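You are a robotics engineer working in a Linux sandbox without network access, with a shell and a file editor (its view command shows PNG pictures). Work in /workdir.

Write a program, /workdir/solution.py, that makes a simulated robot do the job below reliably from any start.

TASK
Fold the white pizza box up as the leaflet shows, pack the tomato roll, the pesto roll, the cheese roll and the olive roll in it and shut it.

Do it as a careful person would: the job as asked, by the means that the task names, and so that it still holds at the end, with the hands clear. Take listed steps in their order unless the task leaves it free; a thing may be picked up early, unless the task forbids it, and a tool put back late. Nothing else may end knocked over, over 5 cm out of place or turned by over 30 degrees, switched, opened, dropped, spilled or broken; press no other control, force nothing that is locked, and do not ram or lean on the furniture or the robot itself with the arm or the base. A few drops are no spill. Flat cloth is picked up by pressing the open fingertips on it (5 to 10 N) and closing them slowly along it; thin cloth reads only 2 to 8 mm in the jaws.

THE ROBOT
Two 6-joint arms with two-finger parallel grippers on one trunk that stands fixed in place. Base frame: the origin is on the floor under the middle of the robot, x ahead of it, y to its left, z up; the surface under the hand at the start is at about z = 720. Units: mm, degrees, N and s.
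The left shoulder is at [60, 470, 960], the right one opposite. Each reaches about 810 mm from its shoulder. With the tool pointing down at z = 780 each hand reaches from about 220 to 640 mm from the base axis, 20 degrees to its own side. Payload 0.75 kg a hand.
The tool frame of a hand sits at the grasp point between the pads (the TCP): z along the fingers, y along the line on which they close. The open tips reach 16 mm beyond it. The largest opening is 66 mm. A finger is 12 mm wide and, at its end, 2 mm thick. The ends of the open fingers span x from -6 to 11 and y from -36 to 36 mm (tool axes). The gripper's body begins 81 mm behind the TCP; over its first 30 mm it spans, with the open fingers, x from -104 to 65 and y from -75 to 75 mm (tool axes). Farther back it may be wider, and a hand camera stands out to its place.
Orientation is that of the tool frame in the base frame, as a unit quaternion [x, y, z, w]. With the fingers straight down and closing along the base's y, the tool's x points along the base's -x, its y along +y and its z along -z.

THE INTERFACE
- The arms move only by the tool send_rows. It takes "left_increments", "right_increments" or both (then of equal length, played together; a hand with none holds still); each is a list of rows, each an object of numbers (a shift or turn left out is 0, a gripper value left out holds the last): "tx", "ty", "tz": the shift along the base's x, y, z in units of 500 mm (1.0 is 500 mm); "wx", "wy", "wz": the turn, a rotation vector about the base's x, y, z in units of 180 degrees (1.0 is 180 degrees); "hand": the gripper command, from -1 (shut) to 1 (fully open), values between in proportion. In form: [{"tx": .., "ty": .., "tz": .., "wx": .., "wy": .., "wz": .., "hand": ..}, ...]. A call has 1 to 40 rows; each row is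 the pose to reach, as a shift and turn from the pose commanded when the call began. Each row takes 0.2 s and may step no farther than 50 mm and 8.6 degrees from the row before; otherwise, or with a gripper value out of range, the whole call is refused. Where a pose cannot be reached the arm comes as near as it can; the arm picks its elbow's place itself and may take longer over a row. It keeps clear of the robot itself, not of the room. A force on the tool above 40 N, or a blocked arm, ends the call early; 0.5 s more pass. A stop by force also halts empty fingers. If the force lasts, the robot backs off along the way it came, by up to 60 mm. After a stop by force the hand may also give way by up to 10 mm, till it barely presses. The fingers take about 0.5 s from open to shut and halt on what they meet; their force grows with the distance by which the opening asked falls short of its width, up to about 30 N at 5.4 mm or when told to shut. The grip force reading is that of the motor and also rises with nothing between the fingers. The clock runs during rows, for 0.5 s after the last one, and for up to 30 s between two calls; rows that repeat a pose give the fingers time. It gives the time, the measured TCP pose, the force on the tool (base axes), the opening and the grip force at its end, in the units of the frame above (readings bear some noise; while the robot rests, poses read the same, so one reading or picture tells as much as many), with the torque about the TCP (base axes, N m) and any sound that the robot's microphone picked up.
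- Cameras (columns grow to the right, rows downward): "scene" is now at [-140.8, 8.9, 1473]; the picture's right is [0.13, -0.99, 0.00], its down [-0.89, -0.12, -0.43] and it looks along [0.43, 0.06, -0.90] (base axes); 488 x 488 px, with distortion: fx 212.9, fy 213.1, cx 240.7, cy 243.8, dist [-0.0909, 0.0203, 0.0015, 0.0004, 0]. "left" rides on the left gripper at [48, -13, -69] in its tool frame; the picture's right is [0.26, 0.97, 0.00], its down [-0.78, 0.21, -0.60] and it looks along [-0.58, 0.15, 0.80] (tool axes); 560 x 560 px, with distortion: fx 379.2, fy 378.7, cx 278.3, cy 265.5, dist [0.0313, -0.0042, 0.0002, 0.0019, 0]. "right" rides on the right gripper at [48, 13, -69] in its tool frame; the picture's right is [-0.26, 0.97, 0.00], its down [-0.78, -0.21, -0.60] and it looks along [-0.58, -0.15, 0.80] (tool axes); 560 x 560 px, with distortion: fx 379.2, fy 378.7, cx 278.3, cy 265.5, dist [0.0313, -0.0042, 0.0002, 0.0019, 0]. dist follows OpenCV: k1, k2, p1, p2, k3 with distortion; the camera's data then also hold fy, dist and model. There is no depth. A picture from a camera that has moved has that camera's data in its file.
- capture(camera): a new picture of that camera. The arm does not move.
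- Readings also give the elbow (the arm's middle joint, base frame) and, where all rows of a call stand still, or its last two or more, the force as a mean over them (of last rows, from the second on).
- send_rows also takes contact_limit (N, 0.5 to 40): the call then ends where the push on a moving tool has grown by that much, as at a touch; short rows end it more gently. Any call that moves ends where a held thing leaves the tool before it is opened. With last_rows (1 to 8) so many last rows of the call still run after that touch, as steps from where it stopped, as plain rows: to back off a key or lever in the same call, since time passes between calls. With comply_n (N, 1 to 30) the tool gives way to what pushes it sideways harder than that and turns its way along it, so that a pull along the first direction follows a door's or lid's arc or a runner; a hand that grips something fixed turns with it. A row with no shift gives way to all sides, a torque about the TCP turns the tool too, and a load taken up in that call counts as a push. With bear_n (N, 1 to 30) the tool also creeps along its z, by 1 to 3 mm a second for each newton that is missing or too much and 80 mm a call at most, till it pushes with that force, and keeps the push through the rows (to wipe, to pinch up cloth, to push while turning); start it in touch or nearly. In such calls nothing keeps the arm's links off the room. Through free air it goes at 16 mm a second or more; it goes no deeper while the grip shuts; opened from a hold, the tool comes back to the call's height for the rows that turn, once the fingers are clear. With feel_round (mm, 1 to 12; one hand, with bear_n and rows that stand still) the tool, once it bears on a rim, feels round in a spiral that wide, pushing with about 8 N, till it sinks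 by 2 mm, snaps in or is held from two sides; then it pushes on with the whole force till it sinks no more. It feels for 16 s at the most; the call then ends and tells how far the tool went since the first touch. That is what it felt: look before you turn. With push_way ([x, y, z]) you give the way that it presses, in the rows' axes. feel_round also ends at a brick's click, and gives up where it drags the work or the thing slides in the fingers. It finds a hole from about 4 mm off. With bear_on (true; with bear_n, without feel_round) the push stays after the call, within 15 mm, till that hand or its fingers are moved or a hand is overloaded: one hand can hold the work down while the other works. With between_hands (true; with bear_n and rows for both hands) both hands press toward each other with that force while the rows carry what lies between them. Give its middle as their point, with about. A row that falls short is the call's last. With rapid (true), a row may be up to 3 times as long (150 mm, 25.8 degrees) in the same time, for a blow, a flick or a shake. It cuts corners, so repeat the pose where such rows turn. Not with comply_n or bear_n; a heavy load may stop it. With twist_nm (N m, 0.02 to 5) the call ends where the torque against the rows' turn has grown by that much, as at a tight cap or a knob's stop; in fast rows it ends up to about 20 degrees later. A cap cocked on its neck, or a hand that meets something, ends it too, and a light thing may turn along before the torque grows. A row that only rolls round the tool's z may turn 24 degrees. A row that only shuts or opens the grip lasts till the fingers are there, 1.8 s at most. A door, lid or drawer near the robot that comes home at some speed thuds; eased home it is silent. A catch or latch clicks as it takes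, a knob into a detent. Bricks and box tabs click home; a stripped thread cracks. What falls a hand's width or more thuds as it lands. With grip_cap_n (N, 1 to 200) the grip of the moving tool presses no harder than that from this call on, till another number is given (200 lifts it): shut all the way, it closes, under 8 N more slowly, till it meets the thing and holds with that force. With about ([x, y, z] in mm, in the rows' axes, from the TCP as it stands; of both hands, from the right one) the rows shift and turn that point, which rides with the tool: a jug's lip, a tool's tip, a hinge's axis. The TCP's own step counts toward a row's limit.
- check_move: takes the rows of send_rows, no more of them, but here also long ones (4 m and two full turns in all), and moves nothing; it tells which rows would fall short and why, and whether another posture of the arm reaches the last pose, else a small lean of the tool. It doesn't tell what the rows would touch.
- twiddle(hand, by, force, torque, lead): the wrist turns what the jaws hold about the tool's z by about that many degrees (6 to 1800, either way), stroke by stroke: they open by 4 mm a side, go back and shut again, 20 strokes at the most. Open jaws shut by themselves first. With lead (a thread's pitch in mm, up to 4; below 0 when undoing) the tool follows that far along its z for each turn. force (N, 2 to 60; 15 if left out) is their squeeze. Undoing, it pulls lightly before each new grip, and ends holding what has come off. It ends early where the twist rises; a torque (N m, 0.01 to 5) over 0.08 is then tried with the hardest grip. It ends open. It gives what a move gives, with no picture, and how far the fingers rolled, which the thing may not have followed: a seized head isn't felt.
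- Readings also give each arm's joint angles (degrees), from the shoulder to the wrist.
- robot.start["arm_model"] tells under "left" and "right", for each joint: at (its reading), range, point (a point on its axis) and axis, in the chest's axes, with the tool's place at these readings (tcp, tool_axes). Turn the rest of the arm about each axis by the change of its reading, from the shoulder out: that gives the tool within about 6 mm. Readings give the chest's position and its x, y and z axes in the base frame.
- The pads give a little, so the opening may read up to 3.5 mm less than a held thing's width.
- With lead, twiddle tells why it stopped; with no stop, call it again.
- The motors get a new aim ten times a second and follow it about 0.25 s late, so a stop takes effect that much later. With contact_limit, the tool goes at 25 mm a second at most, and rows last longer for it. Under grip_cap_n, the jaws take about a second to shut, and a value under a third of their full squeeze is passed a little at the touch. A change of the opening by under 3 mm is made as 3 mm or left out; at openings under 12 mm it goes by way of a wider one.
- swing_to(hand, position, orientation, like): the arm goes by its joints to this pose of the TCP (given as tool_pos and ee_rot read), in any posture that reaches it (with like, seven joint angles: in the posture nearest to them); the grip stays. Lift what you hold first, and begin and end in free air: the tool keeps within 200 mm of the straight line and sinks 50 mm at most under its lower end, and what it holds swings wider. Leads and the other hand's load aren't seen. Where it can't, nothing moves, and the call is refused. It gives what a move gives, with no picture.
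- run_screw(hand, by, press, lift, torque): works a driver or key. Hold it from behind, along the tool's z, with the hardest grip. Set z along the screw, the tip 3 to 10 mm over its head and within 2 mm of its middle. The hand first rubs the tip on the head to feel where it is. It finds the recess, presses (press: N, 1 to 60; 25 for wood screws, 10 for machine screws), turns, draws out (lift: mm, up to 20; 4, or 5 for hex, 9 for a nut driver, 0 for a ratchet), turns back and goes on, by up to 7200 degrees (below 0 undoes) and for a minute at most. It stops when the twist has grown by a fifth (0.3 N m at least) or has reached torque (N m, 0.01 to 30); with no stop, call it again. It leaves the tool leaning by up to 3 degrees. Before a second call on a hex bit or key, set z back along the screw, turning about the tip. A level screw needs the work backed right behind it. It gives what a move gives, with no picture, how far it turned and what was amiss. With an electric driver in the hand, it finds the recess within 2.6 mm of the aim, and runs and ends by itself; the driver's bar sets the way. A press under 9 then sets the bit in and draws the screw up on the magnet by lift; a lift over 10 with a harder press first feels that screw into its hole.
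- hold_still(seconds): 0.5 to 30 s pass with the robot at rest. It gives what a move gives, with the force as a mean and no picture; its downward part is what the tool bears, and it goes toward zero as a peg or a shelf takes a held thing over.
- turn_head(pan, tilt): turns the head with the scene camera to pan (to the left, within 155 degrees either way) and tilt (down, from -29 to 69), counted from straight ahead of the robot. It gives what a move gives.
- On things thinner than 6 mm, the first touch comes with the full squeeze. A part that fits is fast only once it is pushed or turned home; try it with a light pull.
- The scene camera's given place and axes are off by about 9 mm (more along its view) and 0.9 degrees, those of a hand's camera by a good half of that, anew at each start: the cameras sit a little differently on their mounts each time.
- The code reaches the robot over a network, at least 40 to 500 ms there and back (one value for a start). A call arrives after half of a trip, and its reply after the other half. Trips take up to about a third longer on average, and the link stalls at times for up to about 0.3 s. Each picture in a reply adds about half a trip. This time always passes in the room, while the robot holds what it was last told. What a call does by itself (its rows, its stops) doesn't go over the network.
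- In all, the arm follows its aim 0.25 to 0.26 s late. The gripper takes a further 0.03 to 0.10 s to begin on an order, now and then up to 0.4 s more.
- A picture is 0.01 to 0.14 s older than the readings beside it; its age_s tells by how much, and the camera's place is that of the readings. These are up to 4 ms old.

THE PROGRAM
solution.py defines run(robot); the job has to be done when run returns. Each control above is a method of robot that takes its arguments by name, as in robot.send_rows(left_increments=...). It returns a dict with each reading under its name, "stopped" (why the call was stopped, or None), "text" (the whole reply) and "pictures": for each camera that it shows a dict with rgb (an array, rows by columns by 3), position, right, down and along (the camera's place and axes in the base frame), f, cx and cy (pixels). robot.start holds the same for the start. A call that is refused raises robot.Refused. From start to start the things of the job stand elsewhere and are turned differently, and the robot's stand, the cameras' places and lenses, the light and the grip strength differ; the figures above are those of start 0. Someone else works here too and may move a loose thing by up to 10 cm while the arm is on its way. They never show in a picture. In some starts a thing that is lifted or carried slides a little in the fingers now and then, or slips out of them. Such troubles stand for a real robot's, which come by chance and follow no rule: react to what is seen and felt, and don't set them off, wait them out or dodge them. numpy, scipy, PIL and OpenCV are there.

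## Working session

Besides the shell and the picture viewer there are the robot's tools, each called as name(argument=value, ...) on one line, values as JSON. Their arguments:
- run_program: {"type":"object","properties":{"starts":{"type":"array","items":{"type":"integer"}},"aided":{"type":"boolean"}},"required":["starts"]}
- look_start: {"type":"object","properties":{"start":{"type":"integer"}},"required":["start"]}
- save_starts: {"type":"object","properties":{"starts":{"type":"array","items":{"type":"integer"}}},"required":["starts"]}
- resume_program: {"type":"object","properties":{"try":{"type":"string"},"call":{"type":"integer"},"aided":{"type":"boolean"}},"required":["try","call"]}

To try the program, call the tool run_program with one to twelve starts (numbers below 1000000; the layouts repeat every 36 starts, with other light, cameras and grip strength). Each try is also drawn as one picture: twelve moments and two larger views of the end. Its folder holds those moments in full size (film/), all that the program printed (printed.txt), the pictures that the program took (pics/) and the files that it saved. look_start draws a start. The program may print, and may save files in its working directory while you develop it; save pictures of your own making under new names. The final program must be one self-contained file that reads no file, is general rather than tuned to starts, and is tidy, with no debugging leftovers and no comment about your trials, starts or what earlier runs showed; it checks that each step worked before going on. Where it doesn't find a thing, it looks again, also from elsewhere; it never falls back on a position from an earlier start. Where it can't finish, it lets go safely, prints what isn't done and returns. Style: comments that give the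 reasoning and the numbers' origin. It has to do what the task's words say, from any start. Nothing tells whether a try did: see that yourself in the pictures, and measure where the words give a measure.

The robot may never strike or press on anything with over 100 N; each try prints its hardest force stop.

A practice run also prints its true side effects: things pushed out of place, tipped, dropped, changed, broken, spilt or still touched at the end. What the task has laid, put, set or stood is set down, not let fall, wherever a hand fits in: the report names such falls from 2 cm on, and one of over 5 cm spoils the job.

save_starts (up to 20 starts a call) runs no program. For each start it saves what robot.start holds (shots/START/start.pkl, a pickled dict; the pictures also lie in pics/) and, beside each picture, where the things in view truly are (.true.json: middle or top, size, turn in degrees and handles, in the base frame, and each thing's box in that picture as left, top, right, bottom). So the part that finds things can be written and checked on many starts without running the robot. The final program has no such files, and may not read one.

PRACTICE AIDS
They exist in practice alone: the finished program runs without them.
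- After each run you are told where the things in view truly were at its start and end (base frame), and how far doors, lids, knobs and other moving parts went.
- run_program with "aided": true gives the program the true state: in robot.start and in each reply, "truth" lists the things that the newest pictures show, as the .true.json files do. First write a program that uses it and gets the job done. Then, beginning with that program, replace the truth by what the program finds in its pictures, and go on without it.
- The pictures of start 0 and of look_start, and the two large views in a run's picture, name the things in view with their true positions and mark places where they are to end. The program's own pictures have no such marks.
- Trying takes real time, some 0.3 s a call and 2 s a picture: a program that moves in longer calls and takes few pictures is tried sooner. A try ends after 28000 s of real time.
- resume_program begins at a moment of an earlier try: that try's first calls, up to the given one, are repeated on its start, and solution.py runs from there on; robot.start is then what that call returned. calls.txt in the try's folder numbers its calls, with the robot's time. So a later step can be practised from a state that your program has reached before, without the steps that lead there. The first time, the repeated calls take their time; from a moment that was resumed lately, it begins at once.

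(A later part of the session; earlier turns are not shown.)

```bash
cd /workdir && wc -l src/*.py && cat src/a_arm.py
```

```text
  457 src/a_arm.py
  331 src/b_see.py
   55 src/c_food.py
  332 src/d_bench.py
  483 src/e_job.py
 1658 total
"""Fold the pizza box as its leaflet shows, pack the four rolls and shut the lid.

The flat blank is the yardstick: its outline calibrates both arms and their cameras. From then
on a hinged model of the box is fitted to the hand cameras' pictures before and after each fold.
The left hand does most of the folding while the right one holds the card, which slides at less
than a newton. Units are mm, degrees, N and s. A pose is (position, 3x3 axes) in the base frame.
"""
import re
from contextlib import suppress
from itertools import islice, product

import cv2
import numpy as np
from scipy.ndimage import map_coordinates
from scipy.optimize import least_squares
from scipy.spatial.transform import Rotation


class GiveUp(Exception):
    """A step cannot be done."""


class Astray(Exception):
    """A thing is not where it was last seen, so the move has to be planned anew."""


# ---------------------------------------------------------------------------------- geometry

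TABLE = 720.0
UP = np.array([0, 0, 1.0])
DOWN = np.diag([-1.0, 1.0, -1.0])  # the tool's axes with the fingers down, closing along y
NO_PUSH = np.zeros(3)


def ray(angle):
    return np.array([np.cos(np.radians(angle)), np.sin(np.radians(angle))])


def rx(angle):
    c, s = ray(angle)
    return np.array([[1, 0, 0], [0, c, -s], [0, s, c]])


def ry(angle):
    c, s = ray(angle)
    return np.array([[c, 0, s], [0, 1, 0], [-s, 0, c]])


def rz(angle):
    c, s = ray(angle)
    return np.array([[c, -s, 0], [s, c, 0], [0, 0, 1]])


def turn(vector):
    return Rotation.from_rotvec(np.asarray(vector, float), degrees=True).as_matrix()


def rotvec(axes):
    return Rotation.from_matrix(axes).as_rotvec(degrees=True)


def bearing(vector):
    return np.degrees(np.arctan2(vector[1], vector[0]))


def place(spot, points):
    """Points of a thing that lies on the table at spot = (x, y, yaw), in the base frame."""
    return np.asarray(points, float) @ rz(spot[2]).T + [spot[0], spot[1], TABLE]


def moved(pose, shift):
    return pose[0] + shift, pose[1]


def line(start, end, mm, degrees):
    """Poses on the straight way after start, at most so far apart."""
    shift, spin = end[0] - start[0], rotvec(end[1] @ start[1].T)
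    n = int(max(np.linalg.norm(shift) / mm, np.linalg.norm(spin) / degrees) + 0.999) or 1
    return [(start[0] + shift * i / n, turn(spin * i / n) @ start[1]) for i in range(1, n + 1)]


def span(first, last, step):
    """Evenly spaced values after first, up to last."""
    return np.linspace(first, last, int(abs(last - first) / step) + 2)[1:]


# -------------------------------------------------------------------------------- kinematics

# From robot.start["arm_model"]: link lengths, and the upper arm's built-in kink. The right
# arm's turning joints count the other way round than the left one's.
SHOULDER = {'left': np.array([60, 470, 960.0]), 'right': np.array([60, -470, 960.0])}
SENSE = {'left': -1, 'right': 1}
UPPER_ARM, KINK, FOREARM, HAND = 305.94, 11.31, 300.0, 200.0
TIP = np.array([4.3, 0, 16.0])  # between the fingers' ends, in the tool's axes
WIDE = 66.0  # the largest opening

# Balls (x, y, z, radius in the tool's axes) round the gripper's body, camera and fingers.
BALLS = np.array([(0, 55, -96, 25), (0, -55, -96, 25), (0, 20, -96, 30), (0, -20, -96, 30),
                  (-80, 0, -100, 28), (-45, 0, -115, 28), (45, 0, -80, 25), (4, 30, 0, 10),
                  (4, -30, 0, 10), (4, 38, -35, 20), (4, -38, -35, 20), (4, 42, -65, 25),
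                  (4, -42, -65, 25), (0, 0, -140, 40), (0, 0, -200, 38)], float)
PLATFORM_X, PLATFORM_Z = 185, 833  # the front upper edge of the plate that the arms stand on


def links(side, q):
    """The tool's pose, and each joint's axis and a point on it."""
    sense, shoulder = SENSE[side], SHOULDER[side]
    waist = rz(sense * q[0])
    elbow = shoulder + waist @ ry(q[1] + KINK) @ [0, 0, UPPER_ARM]
    forearm = waist @ ry(q[1] + q[2])
    wrist = elbow + forearm[:, 2] * FOREARM
    rolled = forearm @ rz(sense * q[3])
    tool = rolled @ ry(q[4]) @ rz(sense * q[5])
    axes = np.array([sense * UP, waist[:, 1], waist[:, 1], sense * forearm[:, 2], rolled[:, 1],
                     sense * tool[:, 2]])
    points = np.array([shoulder, shoulder, elbow, wrist, wrist, wrist])
    return wrist + tool[:, 2] * HAND, tool, axes, points


def forward(side, q):
    return links(side, q)[:2]


def inverse(side, pose, near=None):
    """Joint angles for a pose, with the wrist nearest to near; None if it is too far away."""
    sense, wrist = SENSE[side], pose[0] - pose[1][:, 2] * HAND - SHOULDER[side]
    cosine = (wrist @ wrist - UPPER_ARM ** 2 - FOREARM ** 2) / (2 * UPPER_ARM * FOREARM)
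    if abs(cosine) > 1:
        return None
    waist, bend = bearing(wrist), np.degrees(np.arccos(cosine))
    tilt = bearing([wrist[2], np.hypot(*wrist[:2])]) - bearing([UPPER_ARM, 0] + FOREARM * ray(bend))
    m = (rz(waist) @ ry(tilt + bend)).T @ pose[1]
    pitch = np.degrees(np.arccos(np.clip(m[2, 2], -1, 1)))
    ways = np.array([[sense * waist, tilt - KINK, bend + KINK, sense * bearing(k * m[:2, 2]),
                      k * pitch, sense * bearing([-k * m[2, 0], k * m[2, 1]])] for k in (1, -1)])
    if near is None:
        return ways[0]
    ways[:, 3::2] = near[3::2] + (ways[:, 3::2] - near[3::2] + 180) % 360 - 180
    return ways[abs(ways - near).sum(1).argmin()]


def jacobian(side, q):
    """Metres and radians of the tool for a radian of each joint."""
    position, _, axes, points = links(side, q)
    return np.vstack([np.cross(axes, position - points).T / 1000, axes.T])


def gravity(side, q):
    """The links' weight as a torque at each joint, in N m."""
    _, tool, axes, points = links(side, q)
    shoulder, elbow, wrist = points[1:4]
    # Kilograms, centre, and how many joints carry it; the masses are fitted to the arm's sag.
    masses = [(0.95, shoulder + 0.68 * (elbow - shoulder), 2),
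              (0.4, elbow + 0.35 * (wrist - elbow), 3), (0.35, elbow + 0.8 * (wrist - elbow), 4),
              (0.1, wrist + tool @ [0, 0, 45], 5), (0.65, wrist + tool @ [-8, 0, 115], 6)]
    torque = np.zeros(6)
    for mass, centre, n in masses:
        arm = (centre - points[:n]) / 1000
        torque[:n] += 9.81 * mass * (arm[:, 0] * axes[:n, 1] - arm[:, 1] * axes[:n, 0])
    return torque


def balls(side, q):
    """Centres and radii of the balls round the hand and the forearm."""
    position, tool, _, points = links(side, q)
    forearm = points[3] + np.outer([0.2, 0.4, 0.6, 0.8, 1], points[2] - points[3])
    return np.vstack([position + BALLS[:, :3] @ tool.T, forearm]), np.r_[BALLS[:, 3], [35] * 5]


def at(point, axes, opening=0.0):
    """The pose that puts the fingers' ends on a point.

    With an opening it is the end of the finger on the tool's +y side; below 0, the other one.
    """
    return np.asarray(point, float) - axes @ (TIP + [0, opening / 2, 0]), axes


def leaning(point, heading, lean):
    """The pose in which both fingers, 12 mm wide, stand on a level face and point outward by lean."""
    return at(point + 6 * ray(lean)[1] * UP, rz(heading) @ ry(-lean) @ DOWN)


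# -------------------------------------------------------------------------------------- arms

# How each joint falls short of its command, fitted to commands and readings: degrees per N m
# of the links' weight, degrees lost to friction (fixed, and per N m), and degrees per N m that
# the command has to lie beyond a contact to press on it.
SAG = np.array([0, 0.187, 0.131, 0.93, 0.69, 0])
FRICTION = np.array([0.2, 0.56, 0.42, 0.12, 0.2, 0.15])
LOAD_FRICTION = np.array([0, 0.08, 0.026, 0, 0, 0])
GIVE = np.array([0.3, 0.22, 0.25, 1.5, 1.5, 1.5])


class Arm:
    """One soft arm: where it truly is, and what to command so that it gets somewhere."""

    def __init__(self, side, reading):
        self.side, self.other = side, None
        self.errors = np.zeros(12)  # joint offsets; shift and turn of the camera on its mount
        self.friction = np.ones(6)  # this arm's friction, as a share of the usual
        self.doubt = np.eye(12) * 0.25 ** 2  # covariance of the commanded pose and the friction
        self.opening, self.push = WIDE, NO_PUSH
        self.read(reading)
        self.halt()
        centre, axes = camera_of(reading['pictures'][side])
        position, tool = forward(side, self.q)
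        self.mount = tool.T @ (centre - position), tool.T @ axes  # of its camera

    def read(self, reading):
        side = self.side
        q = np.delete(reading[side + '_joint angles'], 2)
        # The position is read more finely than the angles, so it polishes the first three.
        j = np.radians(1000) * jacobian(side, q)[:3, :3]
        miss = reading[side + '_tool_pos'] - forward(side, q)[0]
        q[:3] += np.linalg.solve(j.T @ j + np.eye(3), j.T @ miss)
        self.q, self.gap = q, reading[side + '_opening']

    def joints(self):
        return self.q + self.errors[:6]

    def pose(self):
        return forward(self.side, self.joints())

    def heading(self, point):
        return bearing(point - SHOULDER[self.side])

    def tip(self, sense=0):
        """The end of the finger on the tool's +y (1) or -y (-1) side, or the point between."""
        position, axes = self.pose()
        return position + axes @ (TIP + [0, sense * self.gap / 2, 0])

    def above(self, pose, height):
        """A higher pose, from which shoulder and elbow both turn downward to reach this one.

        Friction then holds both back the same way, and the fingers land where they should.
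        """
        q = inverse(self.side, pose)
        if q is None:
            return pose
        _, _, axes, points = links(self.side, q)
        way = np.cross(axes[1], 2 * points[3] - points[1] - points[2])
        return moved(pose, way * height / way[2])

    def halt(self):
        """After a stop the robot counts its rows from where the arm is."""
        self.commanded = forward(self.side, self.q - SAG * gravity(self.side, self.q))
        self.aim, self.goal, self.lead = self.q.copy(), self.pose(), np.zeros(6)
        self.doubt[:6] = self.doubt[:, :6] = 0
        self.doubt[:6, :6] = np.diag([6, 6, 6, 0.8, 0.8, 0.8]) ** 2

    def command(self, pose, push):
        """The pose to ask for, so that the tool comes to this one and presses with push."""
        q = inverse(self.side, pose, self.aim + self.errors[:6])
        if q is None:
            raise GiveUp(f'the {self.side} hand cannot reach {pose[0].round()}')
        q = q - self.errors[:6]
        load = gravity(self.side, q)
        # Friction holds each joint back against the way that it last went.
        self.lead = np.clip(self.lead + (q - self.aim) / 0.06, -1, 1)
        self.aim = q
        if push[2] < -5:
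            self.lead[1] = 1
        rub = self.lead * self.friction * (FRICTION + LOAD_FRICTION * abs(load))
        press = GIVE * (jacobian(self.side, q)[:3].T @ push)
        return forward(self.side, q - SAG * load + rub + press)

    def learn(self, before):
        """A Kalman step on the commanded pose and the friction, after a move through free air."""
        load, asked = gravity(self.side, self.q), inverse(self.side, self.commanded, self.q)
        sliding = (abs(self.lead) > 0.99) & ((self.q - before) * self.lead > 0.7)
        if asked is None or abs(self.q[4]) < 12 or not sliding.any():
            return
        j = jacobian(self.side, self.q)
        j = np.vstack([np.radians(1000) * j[:3], self.commanded[1].T @ j[3:]])
        rub = self.lead * (FRICTION + LOAD_FRICTION * abs(load))
        h = np.c_[np.linalg.inv(j), -np.diag(rub)][sliding]
        miss = (self.q - asked - SAG * load + rub * self.friction)[sliding]
        noise = np.array([0.2, 0.2, 0.2, 0.5, 0.35, 0.5])[sliding]
        spread = h @ self.doubt @ h.T + np.diag(noise ** 2)
        if miss @ np.linalg.solve(spread, miss) > 40:  # so far off that it has met something
            return
        gain = self.doubt @ h.T @ np.linalg.inv(spread)
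        step = gain @ miss
        self.doubt += np.diag(np.repeat([0.15, 0.02, 0.005, 0.005], 3) ** 2) - gain @ h @ self.doubt
        self.commanded = self.commanded[0] + step[:3], self.commanded[1] @ turn(step[3:6])
        self.friction = self.friction + step[6:]

    def room(self, q):
        """The distance that the arm would keep from the other one and from the platform."""
        mine, radii = balls(self.side, q)
        theirs, their_radii = balls(self.other.side, self.other.joints())
        apart = np.linalg.norm(mine[:, None] - theirs, axis=2) - radii[:, None] - their_radii
        plate = np.hypot(*np.maximum(mine[:, ::2] - [PLATFORM_X, PLATFORM_Z], 0).T) - radii - 16
        return min(apart.min(), plate.min())

    def strain(self, poses):
        """How awkward a run of poses is; infinite where the arm cannot follow it."""
        q, worst = None, 0
        for pose in poses:
            q = inverse(self.side, pose, q)
            # A few degrees inside the joints' ranges, and short of a stretched elbow.
            if q is None or q[1] > 66 or q[2] < 32 or q[4] > 121 or q[4] < -100:
                return np.inf
            room, rolls = self.room(q), abs(q[3::2])
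            if room < 0 or rolls.max() > 168:
                return np.inf
            worst = max(worst, 2 * max(0, 25 - room) + max(0, 50 - q[2]) + max(0, 30 - abs(q[4]))
                        + np.maximum(rolls - 90, 0).sum() / 5)
        return worst

    def choose(self, options, poses_of, cost=lambda option: 0):
        """The way of doing a move that is least awkward and costs least."""
        options = list(options)
        marks = [self.strain(poses_of(option)) + cost(option) for option in options]
        if min(marks) == np.inf:
            raise GiveUp(f'the {self.side} hand cannot reach {poses_of(options[0])[0][0].round()}')
        return options[int(np.argmin(marks))]


class Rig:
    """Both arms. A waypoint is (pose, opening, push)."""

    def __init__(self, robot):
        self.robot, self.clicks = robot, 0
        self.left, self.right = self.arms = Arm('left', robot.start), Arm('right', robot.start)
        self.left.other, self.right.other = self.right, self.left

    def take_in(self, reply):
        for arm in self.arms:
            arm.read(reply)
        self.clicks += sum(heard.count('click') for heard in re.findall('heard:.*', reply['text']))

    def send(self, paths, **options):
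        """Play {arm: waypoints}; gives the reply and, if cut short, the waypoint it was at."""
        orders = {arm: [(arm.command(pose, push), opening) for pose, opening, push in path]
                  for arm, path in paths.items()}
        last = {arm: arm.commanded for arm in paths}
        rows, waypoint_of_row = {arm: [] for arm in paths}, []
        for i in range(len(next(iter(paths.values())))):
            # A row may step 50 mm and 8.6 degrees.
            n = max(len(line(last[arm], orders[arm][i][0], 48, 8.3)) for arm in paths)
            waypoint_of_row += [i] * n
            for arm in paths:
                (position, axes), opening = orders[arm][i]
                shift, spin = position - last[arm][0], rotvec(axes @ last[arm][1].T)
                rows[arm] += [(last[arm][0] + shift * k / n, turn(spin * k / n) @ last[arm][1], opening)
                              for k in range(1, n + 1)]
                last[arm] = position, axes
        done = 0
        while done < len(waypoint_of_row):
            steps = {arm: np.array([[*(position - arm.commanded[0]) / 500,
                                     *rotvec(axes @ arm.commanded[1].T) / 180, 2 * opening / WIDE - 1]
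                                    for position, axes, opening in rows[arm][done:done + 40]])
                     for arm in paths}
            # A call ends before its turn comes near half a circle, where the rotation vector jumps.
            n = min(np.r_[np.linalg.norm(s[:, 3:6], axis=1) > 0.94, True].argmax() for s in steps.values())
            keys = ('tx', 'ty', 'tz', 'wx', 'wy', 'wz', 'hand')
            reply = self.robot.send_rows(**options, **{
                arm.side + '_increments': [dict(zip(keys, row)) for row in steps[arm][:n].tolist()]
                for arm in paths})
            for arm in paths:
                arm.commanded = rows[arm][done + n - 1][:2]
            self.take_in(reply)
            if reply['stopped'] or 'approached as far' in reply['text']:
                for arm in self.arms if reply['stopped'] else paths:
                    arm.halt()
                row = re.search(r'row (\d+)', reply['stopped'] or '')
                return reply, waypoint_of_row[done + min(n, int(row[1]) if row else n) - 1]
            done += n
        return reply, None

    def play(self, paths, free=False, carrying=False, **options):
        """Follow {arm: waypoints}; free says that the way leads through free air."""
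        n = max(map(len, paths.values()))
        paths = {arm: path + path[-1:] * (n - len(path)) for arm, path in paths.items()}
        before = {arm: arm.q.copy() for arm in paths}
        # A stop also takes the push off the other hand, which then has to press again.
        holding = {arm: (arm.goal, arm.opening, arm.push) for arm in self.arms
                   if arm not in paths and arm.push.any()}
        for _ in range(12):
            for arm, path in paths.items():
                arm.goal, arm.opening, arm.push = path[-1]
            reply, reached = self.send(paths, **options)
            if reached is None:
                break
            free = False
            if carrying or 'held thing left' not in (reply['stopped'] or ''):
                for arm in paths:
                    arm.push = NO_PUSH
                if holding:
                    self.play({arm: [waypoint] * 2 for arm, waypoint in holding.items()})
                break
            # Card that gives way between the fingers counts as lost too; the fold goes on.
            paths = {arm: path[reached:] for arm, path in paths.items()}
            n = len(next(iter(paths.values())))
            paths.update({arm: [waypoint] * n for arm, waypoint in holding.items()})
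        if free:
            for arm in paths:
                arm.learn(before[arm])
        return reply

    def go(self, arm, *poses, opening=None, push=NO_PUSH, mm=15, degrees=7, rest=0, **options):
        """Straight lines through the poses, in rows of so many mm, then rest rows at the end."""
        opening, path = arm.opening if opening is None else opening, []
        for start, end in zip((arm.goal,) + poses, poses):
            path += [(pose, opening, np.array(push, float)) for pose in line(start, end, mm, degrees)]
        return self.play({arm: path + path[-1:] * rest}, **options)

    def trace(self, arm, waypoints, mm=6, degrees=5):
        """Straight lines through the waypoints, with the opening changing evenly on the way."""
        path, start, gap = [], arm.goal, arm.opening
        for end, opening, push in waypoints:
            poses = line(start, end, mm, degrees)
            gaps = np.linspace(gap, opening, len(poses) + 1)[1:]
            path += [(pose, g, push) for pose, g in zip(poses, gaps)]
            start, gap = end, opening
        return self.play({arm: path})

    def grip(self, arm, opening, cap=200, rest=2, **options):
        return self.go(arm, arm.goal, opening=opening, rest=rest, grip_cap_n=cap, **options)

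    def rise(self, arm, height=70):
        arm.goal = arm.pose()[0], arm.goal[1]
        self.go(arm, moved(arm.goal, height * UP), free=True)

    def wait(self, seconds):
        self.take_in(self.robot.hold_still(seconds=seconds))

    def travel(self, arm, pose, obstacles, opening):
        """Go by the joints, on the lowest way that keeps clear of the obstacles' points."""
        def clearance(q):
            centres, radii = balls(arm.side, q)
            apart = np.linalg.norm(centres[:, None] - obstacles, axis=2).min(1)
            return min((np.minimum(apart, centres[:, 2] - TABLE) - radii).min(), arm.room(q))

        first, final = arm.aim + arm.errors[:6], inverse(arm.side, pose)
        if final is None:
            raise GiveUp(f'the {arm.side} hand cannot reach {pose[0].round()}')
        wanted, best = min(20, clearance(first), clearance(final)) - 3, (-np.inf, None)
        for up_first, up_last in ((0, 0), (0, 80), (80, 0), (80, 80), (0, 160), (160, 0), (160, 160)):
            stops = [first, inverse(arm.side, moved(arm.goal, up_first * UP), first),
                     inverse(arm.side, moved(pose, up_last * UP), final), final]
            if any(q is None for q in stops):
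                continue
            way = np.vstack([np.linspace(a, b, int(abs(b - a).max() / 1.5) + 2)[1:]
                             for a, b in zip(stops, stops[1:])])
            best = max(best, (min(map(clearance, way[::2])), way), key=lambda b: b[0])
            if best[0] >= wanted:
                break
        if best[1] is None:
            raise GiveUp(f'the {arm.side} arm is stretched too far')
        path, last = [], arm.goal
        for q in best[1]:
            if len(line(last, forward(arm.side, q), 28, 6)) > 1:
                last = forward(arm.side, q)
                path.append((last, opening, NO_PUSH))
        return self.play({arm: path + [(pose, opening, NO_PUSH)] * 2}, free=True, grip_cap_n=200)
```

```bash
cd /workdir && cat src/e_job.py
```

```text
# ----------------------------------------------------------------------------------- the job

# To start a flap: mm behind its crease, degrees of tilt onto the table, and the push in N.
NIPS = ((9, 0.6, 20), (9, 0.8, 23), (6, 0.3, 17))
SLOTS = ((40, 38), (-40, 38), (40, -32), (-40, -32))  # (u, v) of the rolls in the box


class Job(Bench):
    """The folds. A crease springs back to three fifths of its deepest bend, 88 degrees at most."""

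    def fold(self, name, enough, work, stroke, *creases):
        """Repeat a stroke until the crease is seen to rest at enough degrees."""
        for self.attempt in range(8):
            if self.box.angles[name] >= enough * (1 - 0.015 * self.attempt):
                return
            with suppress(Astray):
                self.slide(self.spot_for(work))
                stroke(name)
            self.look(self.left, name, *creases)
        if self.box.angles[name] < 0.85 * enough:
            raise GiveUp(f'the {name} does not stay folded')

    def expect(self, name, angle):
        self.box = self.box.but(angles={name: angle})

    def astride(self, name, way, tilt, out, height, gap, tip):
        """The hand across a crease on the table, tilted inward, with its inner (-1) or outer (1)
        fingertip so far out from the crease and so high over the table."""
        (origin, axes), (sense, along, lean) = self.box.crease(name), way
        return at(origin + axes @ [out, along, height - CARD / 2],
                  axes @ rx(lean) @ ry(-tilt) @ rz(-90 * sense) @ DOWN, tip * sense * gap)

    def nip(self, name):
        """Start a flat flap: one finger stands behind its crease, the other takes it by its cut
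        edge, and the hand rocks up on the first."""
        arm, angle, top = self.left, self.box.angles[name], 28
        # Both fingers hold by friction alone, so a repeat tries another balance between them.
        behind, sink, force = NIPS[self.attempt % len(NIPS)]
        held, down = behind + ray(angle) @ [PANELS[name].width, CARD / 2], -force * UP
        gap, shut = min(WIDE, held + 7.5), held - behind - 5

        def standing(way, tilt, out, gap):
            return self.astride(name, way, tilt, out, CARD, gap, -1)

        def tip(which):
            origin, axes = self.box.crease(name)
            return (arm.tip(which * way[0]) - origin) @ axes

        def rock(first, last, opening):
            return [(standing(way, tilt, out, held), opening, down) for tilt in span(first, last, 1.8)]

        way = arm.choose(product((1, -1), (0, -15, -30, 30), [0]),
                         lambda w: [arm.above(standing(w, 0, -behind, gap), 24)]
                         + [standing(w, tilt, -behind, held) for tilt in np.linspace(0, top, 8)],
                         lambda w: abs(w[1]) / 15)
        self.land(arm, lambda: standing(way, 0, -behind, gap), gap, force)
        # Rocking onto the outer finger shows at what tilt both of them bear. The rounded tip
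        # gets a full hold on the cut edge only if it goes right down to the table.
        out, _, inner_height = tip(-1)
        self.go(arm, self.astride(name, way, -6, out + gap - 0.3, 0, gap, 1), push=down, degrees=3, rest=1)
        level = np.clip(np.degrees((tip(1)[2] - inner_height) / gap), -4.5, -1) - (sink if angle < 4 else -0.6)
        self.go(arm, standing(way, level, out, gap), push=down, degrees=3)
        self.go(arm, standing(way, level, out, held), opening=shut, grip_cap_n=8, push=down, rest=4)
        out, held = tip(-1)[0], arm.gap
        self.play({arm: rock(level, 3, shut) + rock(3, 3, shut)})
        # The hard grip, 2.5 N for each mm, comes when the inner finger bears the whole push. If
        # that finger slips, the grip eases to just what it can take. The tilt narrows the gap.
        self.play({arm: rock(3, 3, held - 6.5) + rock(3, 14, held - 6.5) + rock(14, top, held - 9.6)}, grip_cap_n=200)
        self.wait(2)
        gaps = np.linspace(arm.gap, min(WIDE, arm.gap + 12), 5)[1:]
        self.play({arm: [(standing(way, top, out, g), g, share * down)
                         for g, share in zip(gaps, (0.5, 0.2, 0, 0))]})
        self.go(arm, moved(arm.goal, 8 * UP), moved(arm.goal, 70 * UP), mm=12, free=True)

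    def sweep(self, name):
        """Get one finger under a started side and push it right over, to 158 degrees."""
        arm, start, width, goal = self.left, self.box.angles[name], PANELS[name].width, 158
        side = np.sign(PANELS[name].crease[0])

        def pose(way, angle, shift=(0, 0)):
            if angle <= 90:  # the finger's inner face bears on the flap's edge
                point = ray(angle) @ [width, CARD / 2], np.clip(width * ray(angle)[1] - 14, 4, width - 11.5)
            else:  # and then its end on the flap's face
                point = (width - 13) * ray(angle) + CARD / 2 * ray(angle - 90) + [0, CARD / 2]
            return self.astride(name, way, np.interp(angle, [90, 160], [-6, -8]), *np.add(point, shift), gap(angle), 1)

        def gap(angle):
            return np.interp(angle, [30, 90], [56, 40])

        def waypoint(angle, share=1):
            out, up = (np.interp(angle, [start, start + 25, 100, 140], [0, 2, 4, 8]) * ray(angle + 90)
                       - np.interp(angle, [40, 60, 80, 110, 130], [2, 1, 4, 4, 0]) * ray(angle))
            return pose(way, angle), gap(angle), share * self.box.crease(name)[1] @ [out, 0, up]

        # The side pushes back with up to 15 N. The nearer to the holding hand that push passes,
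        # the less it turns the blank.
        self.hold(self.right, np.clip(-2 * self.box.spot[2] - 30 * side, -60, 40 - 32 * side), -135, force=16)
        way = arm.choose(product((1, -1), side * np.arange(-65, 11, 15), -side * np.array([0, 12, 24])),
                         lambda w: [pose(w, a) for a in np.linspace(start, goal, 8)],
                         lambda w: side * w[1] / 2 + abs(w[2]) / 6)
        self.hover(arm, lambda: pose(way, start, (8, 75)), gap(start))
        self.go(arm, pose(way, start, (8, 0)), free=True)
        self.go(arm, pose(way, start), push=waypoint(start)[2], mm=4)
        self.play({arm: [waypoint(angle) for angle in span(start, goal, 5)]})
        self.wait(14)  # the crease creeps while it is held
        self.play({arm: [waypoint(angle, (angle - 112) / (goal - 112)) for angle in span(goal, 112, 11)]})
        self.go(arm, pose(way, 90, (12, 3)), pose(way, 90, (12, 67)), mm=12, free=True)
        self.expect(name, 86)

    def bend(self, name, grip, goal, aims, away=None):
        """Pinch a raised flap grip mm from its crease and turn it to goal degrees and back.

        The hand comes from away, or else from the flap's end; aim is its angle to that end.
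        """
        arm, start, rest = self.left, self.box.angles[name], min(88, 0.6 * goal)

        def pose(way, angle):
            (sense, aim), (origin, axes) = way, self.box.crease(name)
            axes = axes @ ry(-angle)
            if away is not None:
                aim *= np.sign(away @ axes[:, 1])
            return at(origin + grip * axes[:, 0], axes @ rz(aim) @ [[0, 0, -1], [-sense, 0, 0], [0, sense, 0]])

        def back(way, angle):
            return -50 * pose(way, angle)[1][:, 2] if away is None else away

        way = arm.choose(product((1, -1), aims),
                         lambda w: [moved(pose(w, start), back(w, start))]
                         + [pose(w, angle) for angle in np.linspace(start, goal, 12)]
                         + [moved(pose(w, rest), back(w, rest))], lambda w: abs(w[1] - aims[0]) / 2)
        self.pinch(arm, lambda: pose(way, start), back(way, start))
        self.go(arm, *(pose(way, angle) for angle in span(start, goal, 6)), mm=30, rest=1)
        self.wait(6)
        self.go(arm, *(pose(way, angle) for angle in span(goal, rest, 6)), mm=30)
        self.grip(arm, 22, rest=1)
        self.go(arm, moved(arm.goal, back(way, rest)), free=True)
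        self.expect(name, rest)

    def get_ready(self):
        self.survey()
        for arm in self.arms:
            self.calibrate(arm)
            self.park(arm)
        self.find_table_edge()

    def board_reach(self):
        """How far the board reaches from its middle along y."""
        return 100 * abs(ray(self.board[2])).sum()

    def make_room(self):
        self.look_at_board()
        if self.board[1] + self.board_reach() > BOARD_LIMIT + 10:
            x = max(np.clip(self.board[0], 380, 405), self.edge + 100)
            self.slide_board(np.array([x, BOARD_LIMIT - self.board_reach()]))
        self.park(self.right)

    def raise_sides(self):
        self.look(self.left)
        for name in ('far side', 'near side'):
            self.fold(name, 10, 'start ' + name, self.nip)
            self.fold(name, 83, name, self.sweep)
            self.withdraw(self.right)

    def turn_in_ears(self):
        def stroke(name):
            # The right hand holds the far corner of the inner wall for the near ears, and so on.
            self.hold(self.right, 70 if 'near' in name else -55, -175, 30)
            self.bend(name, 42, 158, (90, 80, 100, 70, 110), 65 * UP)

        for side, end in product(('near', 'far'), ('front', 'back')):
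            self.fold(f'{side} {end} ear', 82, 'ears', stroke)
        self.withdraw(self.right)

    def start_inner_wall(self):
        self.fold('inner wall', 11, 'ears', self.nip)
        self.slide(self.spot_for('front wall'))
        self.park(self.left)
        self.calibrate(self.right)  # now that the box is near it

    def roll_front(self):
        """Lift the front wall from below, roll it over the ears and pinch it together."""
        arm, bent = self.right, self.box.angles['inner wall']

        def face(wall, top, inner, distance):
            return outer_face(-1, (51.1, 6.9, distance), (wall, top, inner))

        def press(wall, top, inner, distance, gap, force, below=0):
            return face(wall, top, inner, distance) - [0, below], 40, gap, force * ray(90 - wall - top - inner)

        def straddle(top, inner, distance, height, push):
            """The rear finger on the inner wall, the front one against the front wall."""
            point = face(90, top, inner, distance)
            return point, bearing(point - [-95.5, height]), np.hypot(*(point - [-95.5, height])), push

        edge = face(0, 0, bent, 49.5)
        under = min(edge[1] - 3, 9)
        # Each step: the rear fingertip's (v, z), the lean, the opening and the push along (v, z).
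        lift = [(edge - [12, under], 40, 0, (0, 0)), (edge - [-4, under], 40, 0, (0, 0))]
        lift += [press(wall, 6, bent + 10, 47, 0, 1, share * under)
                 for wall, share in ((8, 1), (16, 1), (25, 0.9), (35, 0.7), (45, 0.4))]
        # Pressing near the creases bends the wall top first, and the inner wall only after it.
        lift += [press(58, 6, bent + 10, 36, 0, 1), press(72, 6, bent + 8, 24, 5, 1.5),
                 press(82, 5, bent + 4, 14, 10, 2), press(89, 5, bent + 3, 10, 15, 3),
                 press(90, 25, bent + 12, 10, 20, 6), press(90, 50, bent + 12, 10, 25, 6),
                 press(90, 70, bent + 10, 10, 30, 7), press(90, 88, bent, 10, 34, 10)]
        tuck = [straddle(90, 25, 16, 27, (1, -5)), straddle(94, 35, 24, 25, (1, -4)),
                straddle(95, 46, 32, 21, (0, -3)), straddle(95, 54, 40, 14, (0, -3)),
                ((-65, 6), 0, 30.5, (0, -2))]

        def waypoints(way, steps):
            spin, side_lean = way
            return [(self.across(point, spin, lean, side_lean * max(0, 1 - lean / 46), gap), gap,
                     rz(self.box.spot[2]) @ [0, *push]) for point, lean, gap, push in steps]

        self.hold(self.left, 0, 65)
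        way = arm.choose(product((0, 180), (0, 10, 20)),
                         lambda w: [waypoint[0] for waypoint in waypoints(w, lift + tuck)], lambda w: w[1] / 3)
        self.hover(arm, lambda: moved(waypoints(way, lift)[0][0], 70 * UP), 0)
        self.go(arm, waypoints(way, lift)[0][0], free=True)
        self.trace(arm, waypoints(way, lift[1:]))
        self.wait(4)
        self.trace(arm, waypoints(way, tuck))
        for gap, height in ((26, 6), (20, 6.5), (14, 7), (0, 8)):
            middle = -95.5 + max(gap, 10) / 2, height
            self.go(arm, self.across(middle, way[0], 0, way[1]), opening=gap, rest=2)
        self.box = self.box.but(angles={'front wall': 90, 'wall top': 87, 'inner wall': 93})
        return way

    def seat_front(self, way):
        """Work the inner wall's tabs into their slots, from a pinch low on the double wall."""
        arm = self.right
        for cap in (6, 2.5):
            self.grip(arm, 0, cap, rest=5)
        for cap in (200, 5):
            self.grip(arm, 0, cap, rest=3)
            for lean in (-3, -6, 0):
                self.go(arm, self.across((-90.5, 8), way[0], lean, way[1]), push=-4 * UP, rest=2)
        self.grip(arm, 18, rest=3)
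        self.rise(arm)
        spin = arm.choose((90, -90), lambda k: [self.across((-87, 55), k)])
        self.land(arm, lambda: self.across((-87, 55), spin), 60, 4)
        for force in (10, 18):
            self.go(arm, self.across((-87, 53), spin), push=-force * UP, rest=2)
        self.rise(arm, 50)

    def lock_front(self):
        """The tabs click as they take."""
        self.clicks = 0
        way = self.roll_front()
        for _ in range(4):
            self.seat_front(way)
            if self.clicks:
                break
            self.pinch(self.right, lambda: self.across((-90.5, 8), way[0], 0, way[1]), 70 * UP)
        self.rise(self.left)
        self.park(self.right)
        self.look(self.left, 'front wall')
        if self.box.angles['front wall'] < 82:
            raise GiveUp('the front wall does not lock')

    def lift_lid(self, name):
        """Get under the lid's started flap and raise the back wall, which then rests a third up."""
        arm, bent = self.left, self.box.angles['lid flap']
        start = self.box.angles[name]

        def face(wall, lid, flap, distance):
            return outer_face(1, (51, 178, distance), (wall, lid, flap))

        edge = face(start, 0, bent, 41.5)
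        under = min(edge[1] - 3, 9)
        steps = [(edge + [12, -under], 40), (edge + [-5, -under], 40)]
        steps += [(face(wall, min(wall, 8), bent + 2, distance) - [0, share * under], np.interp(wall, [10, 50], [40, 55]))
                  for wall, share, distance in ((4, 1, 38), (10, 1, 38), (18, 1, 38), (28, 0.8, 38), (38, 0.5, 38),
                                                (48, 0.2, 34), (58, 0, 26), (68, 0, 14), (78, 0, 1), (86, 0, 1), (92, 0, 1))
                  if wall > start]

        def poses(spin):
            return [self.across(point, spin, -lean) for point, lean in steps]

        self.take_front()
        spin = arm.choose((0, 180), poses)
        self.hover(arm, lambda: moved(poses(spin)[0], 70 * UP), 0)
        self.go(arm, poses(spin)[0], free=True)
        self.go(arm, poses(spin)[1], mm=5)
        self.go(arm, *poses(spin)[2:], mm=12)
        self.wait(6)
        self.go(arm, *(moved(arm.goal, rz(self.box.spot[2]) @ [0, v, z]) for v, z in ((60, 10), (130, 5), (170, 5))))
        self.expect(name, 34)

    def raise_back(self):
        self.fold('lid flap', 10, 'front wall', self.nip)
        self.fold('back wall', 24, 'back wall', self.lift_lid, 'lid', 'lid flap')

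    def fold_lid_flaps(self):
        def wing(name):
            self.take_front()
            self.bend(name, 33, 164, (60, 65), 75 * self.box.crease('lid flap')[1][:, 0])

        def flap(name):
            self.take_front()
            self.look(self.left, 'back wall', name)
            self.bend(name, 16, 130, (0, 15, -15, 30, -30))

        for name in ('far wing', 'near wing'):
            self.fold(name, 84, name, wing)
        self.fold('lid flap', 70, 'rolls', flap)
        self.park(self.left)
        self.withdraw(self.right)

    def packed_rolls(self):
        """(u, v) of the rolls that lie in the box."""
        self.look(self.right)
        tops = find_rolls(self.shoot(self.right), place(self.box.spot, [0, 0, CARD + ROLL_HEIGHT]), 150)
        spots = [((top - place(self.box.spot, [0, 0, 0])) @ rz(self.box.spot[2]))[:2] for _, top in tops]
        return [spot for spot in spots if (abs(spot) < 85).all()]

    def loose_rolls(self, view, middle, reach):
        """(filling, the middle of its underside) of the rolls on the board and on the table."""
        rolls = []
        for height in (BOARD_HEIGHT, 0):
            for name, top in find_rolls(view, np.array([*middle[:2], TABLE + height + ROLL_HEIGHT]), reach):
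                on_board, in_box = ((abs((top[:2] - spot[:2]) @ rz(spot[2])[:2, :2]) < BOARD_HALF).all()
                                    for spot in (self.board, self.box.spot))
                if on_board == bool(height) and not in_box:
                    rolls.append((name, top - ROLL_HEIGHT * UP))
        return sorted(rolls, key=lambda roll: ROLLS.index(roll[0]))

    def next_roll(self):
        rolls = self.loose_rolls(self.look_at_board(), self.board, 260)
        for spot in (self.board, (self.board + self.box.spot) / 2):
            for view in self.views(self.right, place(spot, [0, 0, 0]), 0 if rolls else 3):
                rolls = rolls or self.loose_rolls(view, spot, 320)
        return rolls[0][1] if rolls else None

    def move_roll(self, source, slot):
        arm, target = self.right, place(self.box.spot, [*slot, CARD + 1])

        def around(point, heading, lean, height=0):
            """The hand round a roll, its lower corner 3.5 mm above the roll's underside."""
            axes = rz(arm.heading(point) + heading) @ ry(-lean) @ DOWN
            sink = 8.5 - 6 * ray(lean)[1]
            return at(point + (12 + height) * UP + axes[:, 2] * sink / ray(lean)[0], axes)

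        def room(pose):
            """Between the walls and the open fingers, which thicken toward the hand."""
            corners = np.array([[4.3 + x * (6 + 0.07 * d), y * (33 + 0.26 * d), 16 - d]
                                for d, x, y in product(range(0, 80, 8), (1, -1), (1, -1))])
            u, v, z = ((pose[0] + corners @ pose[1].T - place(self.box.spot, [0, 0, 0])) @ rz(self.box.spot[2])).T
            return np.min([97.5 - abs(u), v + 85.6, 89 - v], 0)[z < 58].min()

        # The hand keeps its lean on the way, so that the roll stays level.
        spins = range(-150, 151, 10)
        leans = [lean for lean in range(0, 36, 5) if min(arm.strain([around(source, k, lean)]) for k in spins) < 45]
        heading, lean = arm.choose(product(range(-40, 41, 10), leans or [35]),
                                   lambda w: [around(target, *w, z) for z in (0, 70)],
                                   lambda w: w[1] / 3 + abs(w[0]) / 10 + 5 * max(0, 10 - room(around(target, *w))))
        over_box = around(target, heading, lean, 62)
        spin = arm.choose(spins,
                          lambda k: [around(source, k, lean)] + line(around(source, k, lean, 54), over_box, 40, 15),
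                          lambda k: abs(k) / 10)
        self.move_to(arm, around(source, spin, lean, 65))
        near = [top for _, top in find_rolls(self.shoot(arm), source + ROLL_HEIGHT * UP, 60)
                if np.hypot(*(top - source)[:2]) < 25]
        if not near:
            raise Astray
        source = near[0] - ROLL_HEIGHT * UP
        # Dough keeps a dent from 7 N on; half of that carries a roll.
        self.go(arm, around(source, spin, lean, 24), free=True, grip_cap_n=3.5)
        self.go(arm, around(source, spin, lean), mm=8, free=True)
        self.grip(arm, 0, 3.5, rest=6)
        carry = ((around(source, spin, lean, TABLE + 66 - source[2]), 15), (over_box, 25),
                 (around(target, heading, lean, 12), 15), (around(target, heading, lean), 4))
        for pose, mm in carry:
            if arm.gap < 35:  # the fingers are empty
                break
            self.go(arm, pose, mm=mm, free=mm > 4, carrying=True)
        self.grip(arm, 62, 3.5)
        self.rise(arm)

    def pack(self):
        for _ in range(10):
            packed = self.packed_rolls()
            source = self.next_roll() if len(packed) < len(ROLLS) else None
            if source is None:
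                break

            def crowding(slot):
                return sum(max(0, 66 - np.hypot(*(spot - slot))) for spot in packed)

            slots = [np.add(slot, shift) for slot in SLOTS for shift in product((0, -10, 10), repeat=2)]
            with suppress(Astray):
                self.move_roll(source, min(slots, key=crowding))
        if len(packed) < len(ROLLS):
            raise GiveUp(f'only {len(packed)} rolls are in the box')

    def close_lid(self):
        """The left hand pushes the lid over; the right one holds the box, then guides the flap in."""
        left, right, start = self.left, self.right, self.box.angles['back wall']

        def face(angle, distance):  # the back wall takes the first 90 degrees, the lid the rest
            return outer_face(1, (51, distance), (min(angle, 90), max(angle - 90, 0)))

        def brace(angle):
            """One finger presses the lid near its crease, the other backs the back wall."""
            v, z = [95.5, 35] - face(angle, 50)
            return face(angle, 50), bearing([v, -z]), np.hypot(v, z)

        def pushing(spin, point, lean, gap):
            return self.across(point, spin, -lean, gap=-gap), gap, NO_PUSH

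        def horn(v, z):
            return self.across((v, z), horn_spin, 35)

        def flap_at(angle, flap, z):
            root, end = (outer_face(1, (51, 178, d), (90, angle - 90, flap)) for d in (1, 40))
            return horn(root[0] + (end[0] - root[0]) * (z - root[1]) / (end[1] - root[1]), z)

        steps = [(face(start, 166) + 25 * ray(start - 90) + [25, 0], 50, 0),
                 (face(start, 166) + 8 * ray(start - 90), 50, 0), (face(start + 8, 166), 50, 0)]
        steps += [(face(angle, distance), lean, gap) for angle, distance, lean, gap in (
            (52, 166, 50, 0), (62, 160, 50, 0), (72, 150, 50, 0), (84, 135, 50, 0), (96, 118, 50, 0),
            (108, 95, 50, 20), (120, 72, 48, 40), (132, 56, 45, 58), (144, 50, 42, 62), (155, 50, 38, 62))
            if angle > start + 8]
        horn_spin = right.choose((90, -90), lambda k: [right.above(self.across((-90.5, 54), k, 35), h) for h in (0, 24)])
        self.land(right, lambda: horn(-90.5, 54), 40, 8)
        spin = left.choose((0, 180), lambda k: [pushing(k, *step)[0] for step in steps + [brace(180)]])
        first, behind = pushing(spin, *steps[0])[0], rz(self.box.spot[2]) @ [0, 30, 0]
        self.move_to(left, moved(first, behind + 130 * UP), 0)
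        self.go(left, moved(first, behind + 10 * UP), first, free=True)
        self.trace(left, [pushing(spin, *step) for step in steps[1:]], mm=10)
        self.go(right, horn(-92, 64), horn(-125, 80), mm=10)
        self.play({left: [pushing(spin, *brace(angle)) for angle in (157, 159, 161, 161)]})
        # The flap rests short of a right angle, so it is pushed 10 degrees past one as it goes in.
        self.go(right, flap_at(161, 101, 82), mm=5, rest=1)
        for way in (((163, 76), (165, 70), (167, 65)), ((169, 63), (171, 63))):
            self.play({left: [pushing(spin, *brace(angle)) for angle, _ in way],
                       right: [(flap_at(angle, 99, z), 40, NO_PUSH) for angle, z in way]})
        self.go(right, horn(-110, 70), mm=8)
        self.play({left: [pushing(spin, *brace(angle)) for angle in (173, 175, 177, 179, 180)]})
        self.go(right, horn(-110, 85), horn(-72, 75), mm=12)
        self.go(right, horn(-72, 55), mm=4)
        self.go(right, horn(-72, 54), push=-8 * UP, rest=2)
        self.wait(10)
        self.box = self.box.but(angles={'back wall': 90, 'lid': 90, 'lid flap': 90})
        for arm in self.arms:
            self.rise(arm)

    def shut(self):
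        self.slide(self.spot_for('rolls'))
        self.look(self.left, 'back wall')
        self.close_lid()
        self.park(self.right)
        self.look(self.left, 'lid')
        if self.box.angles['lid'] < 86:
            raise GiveUp('the lid does not stay shut')

    def put_board_back(self):
        if self.board_home is None:
            return
        clear = self.board_home[1] + self.board_reach() + 130
        if self.box.spot[1] < clear:
            self.slide(np.array([self.box.spot[0], clear + 10, self.box.spot[2]]))
        self.park(self.left)
        self.slide_board(self.board_home)

    def steps(self):
        return (self.get_ready, self.make_room, self.raise_sides, self.turn_in_ears, self.start_inner_wall,
                self.lock_front, self.raise_back, self.fold_lid_flaps, self.pack, self.shut, self.put_board_back)


def run(robot):
    job = Job(robot)
    try:
        for step in job.steps():
            step()
        print('The box is folded, packed and shut.')
    except (GiveUp, Astray, robot.Refused) as reason:
        print(f'Not done, from "{step.__name__.replace("_", " ")}" on: {reason}')
    for arm in job.arms:
        with suppress(GiveUp, robot.Refused):
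            job.withdraw(arm)
```

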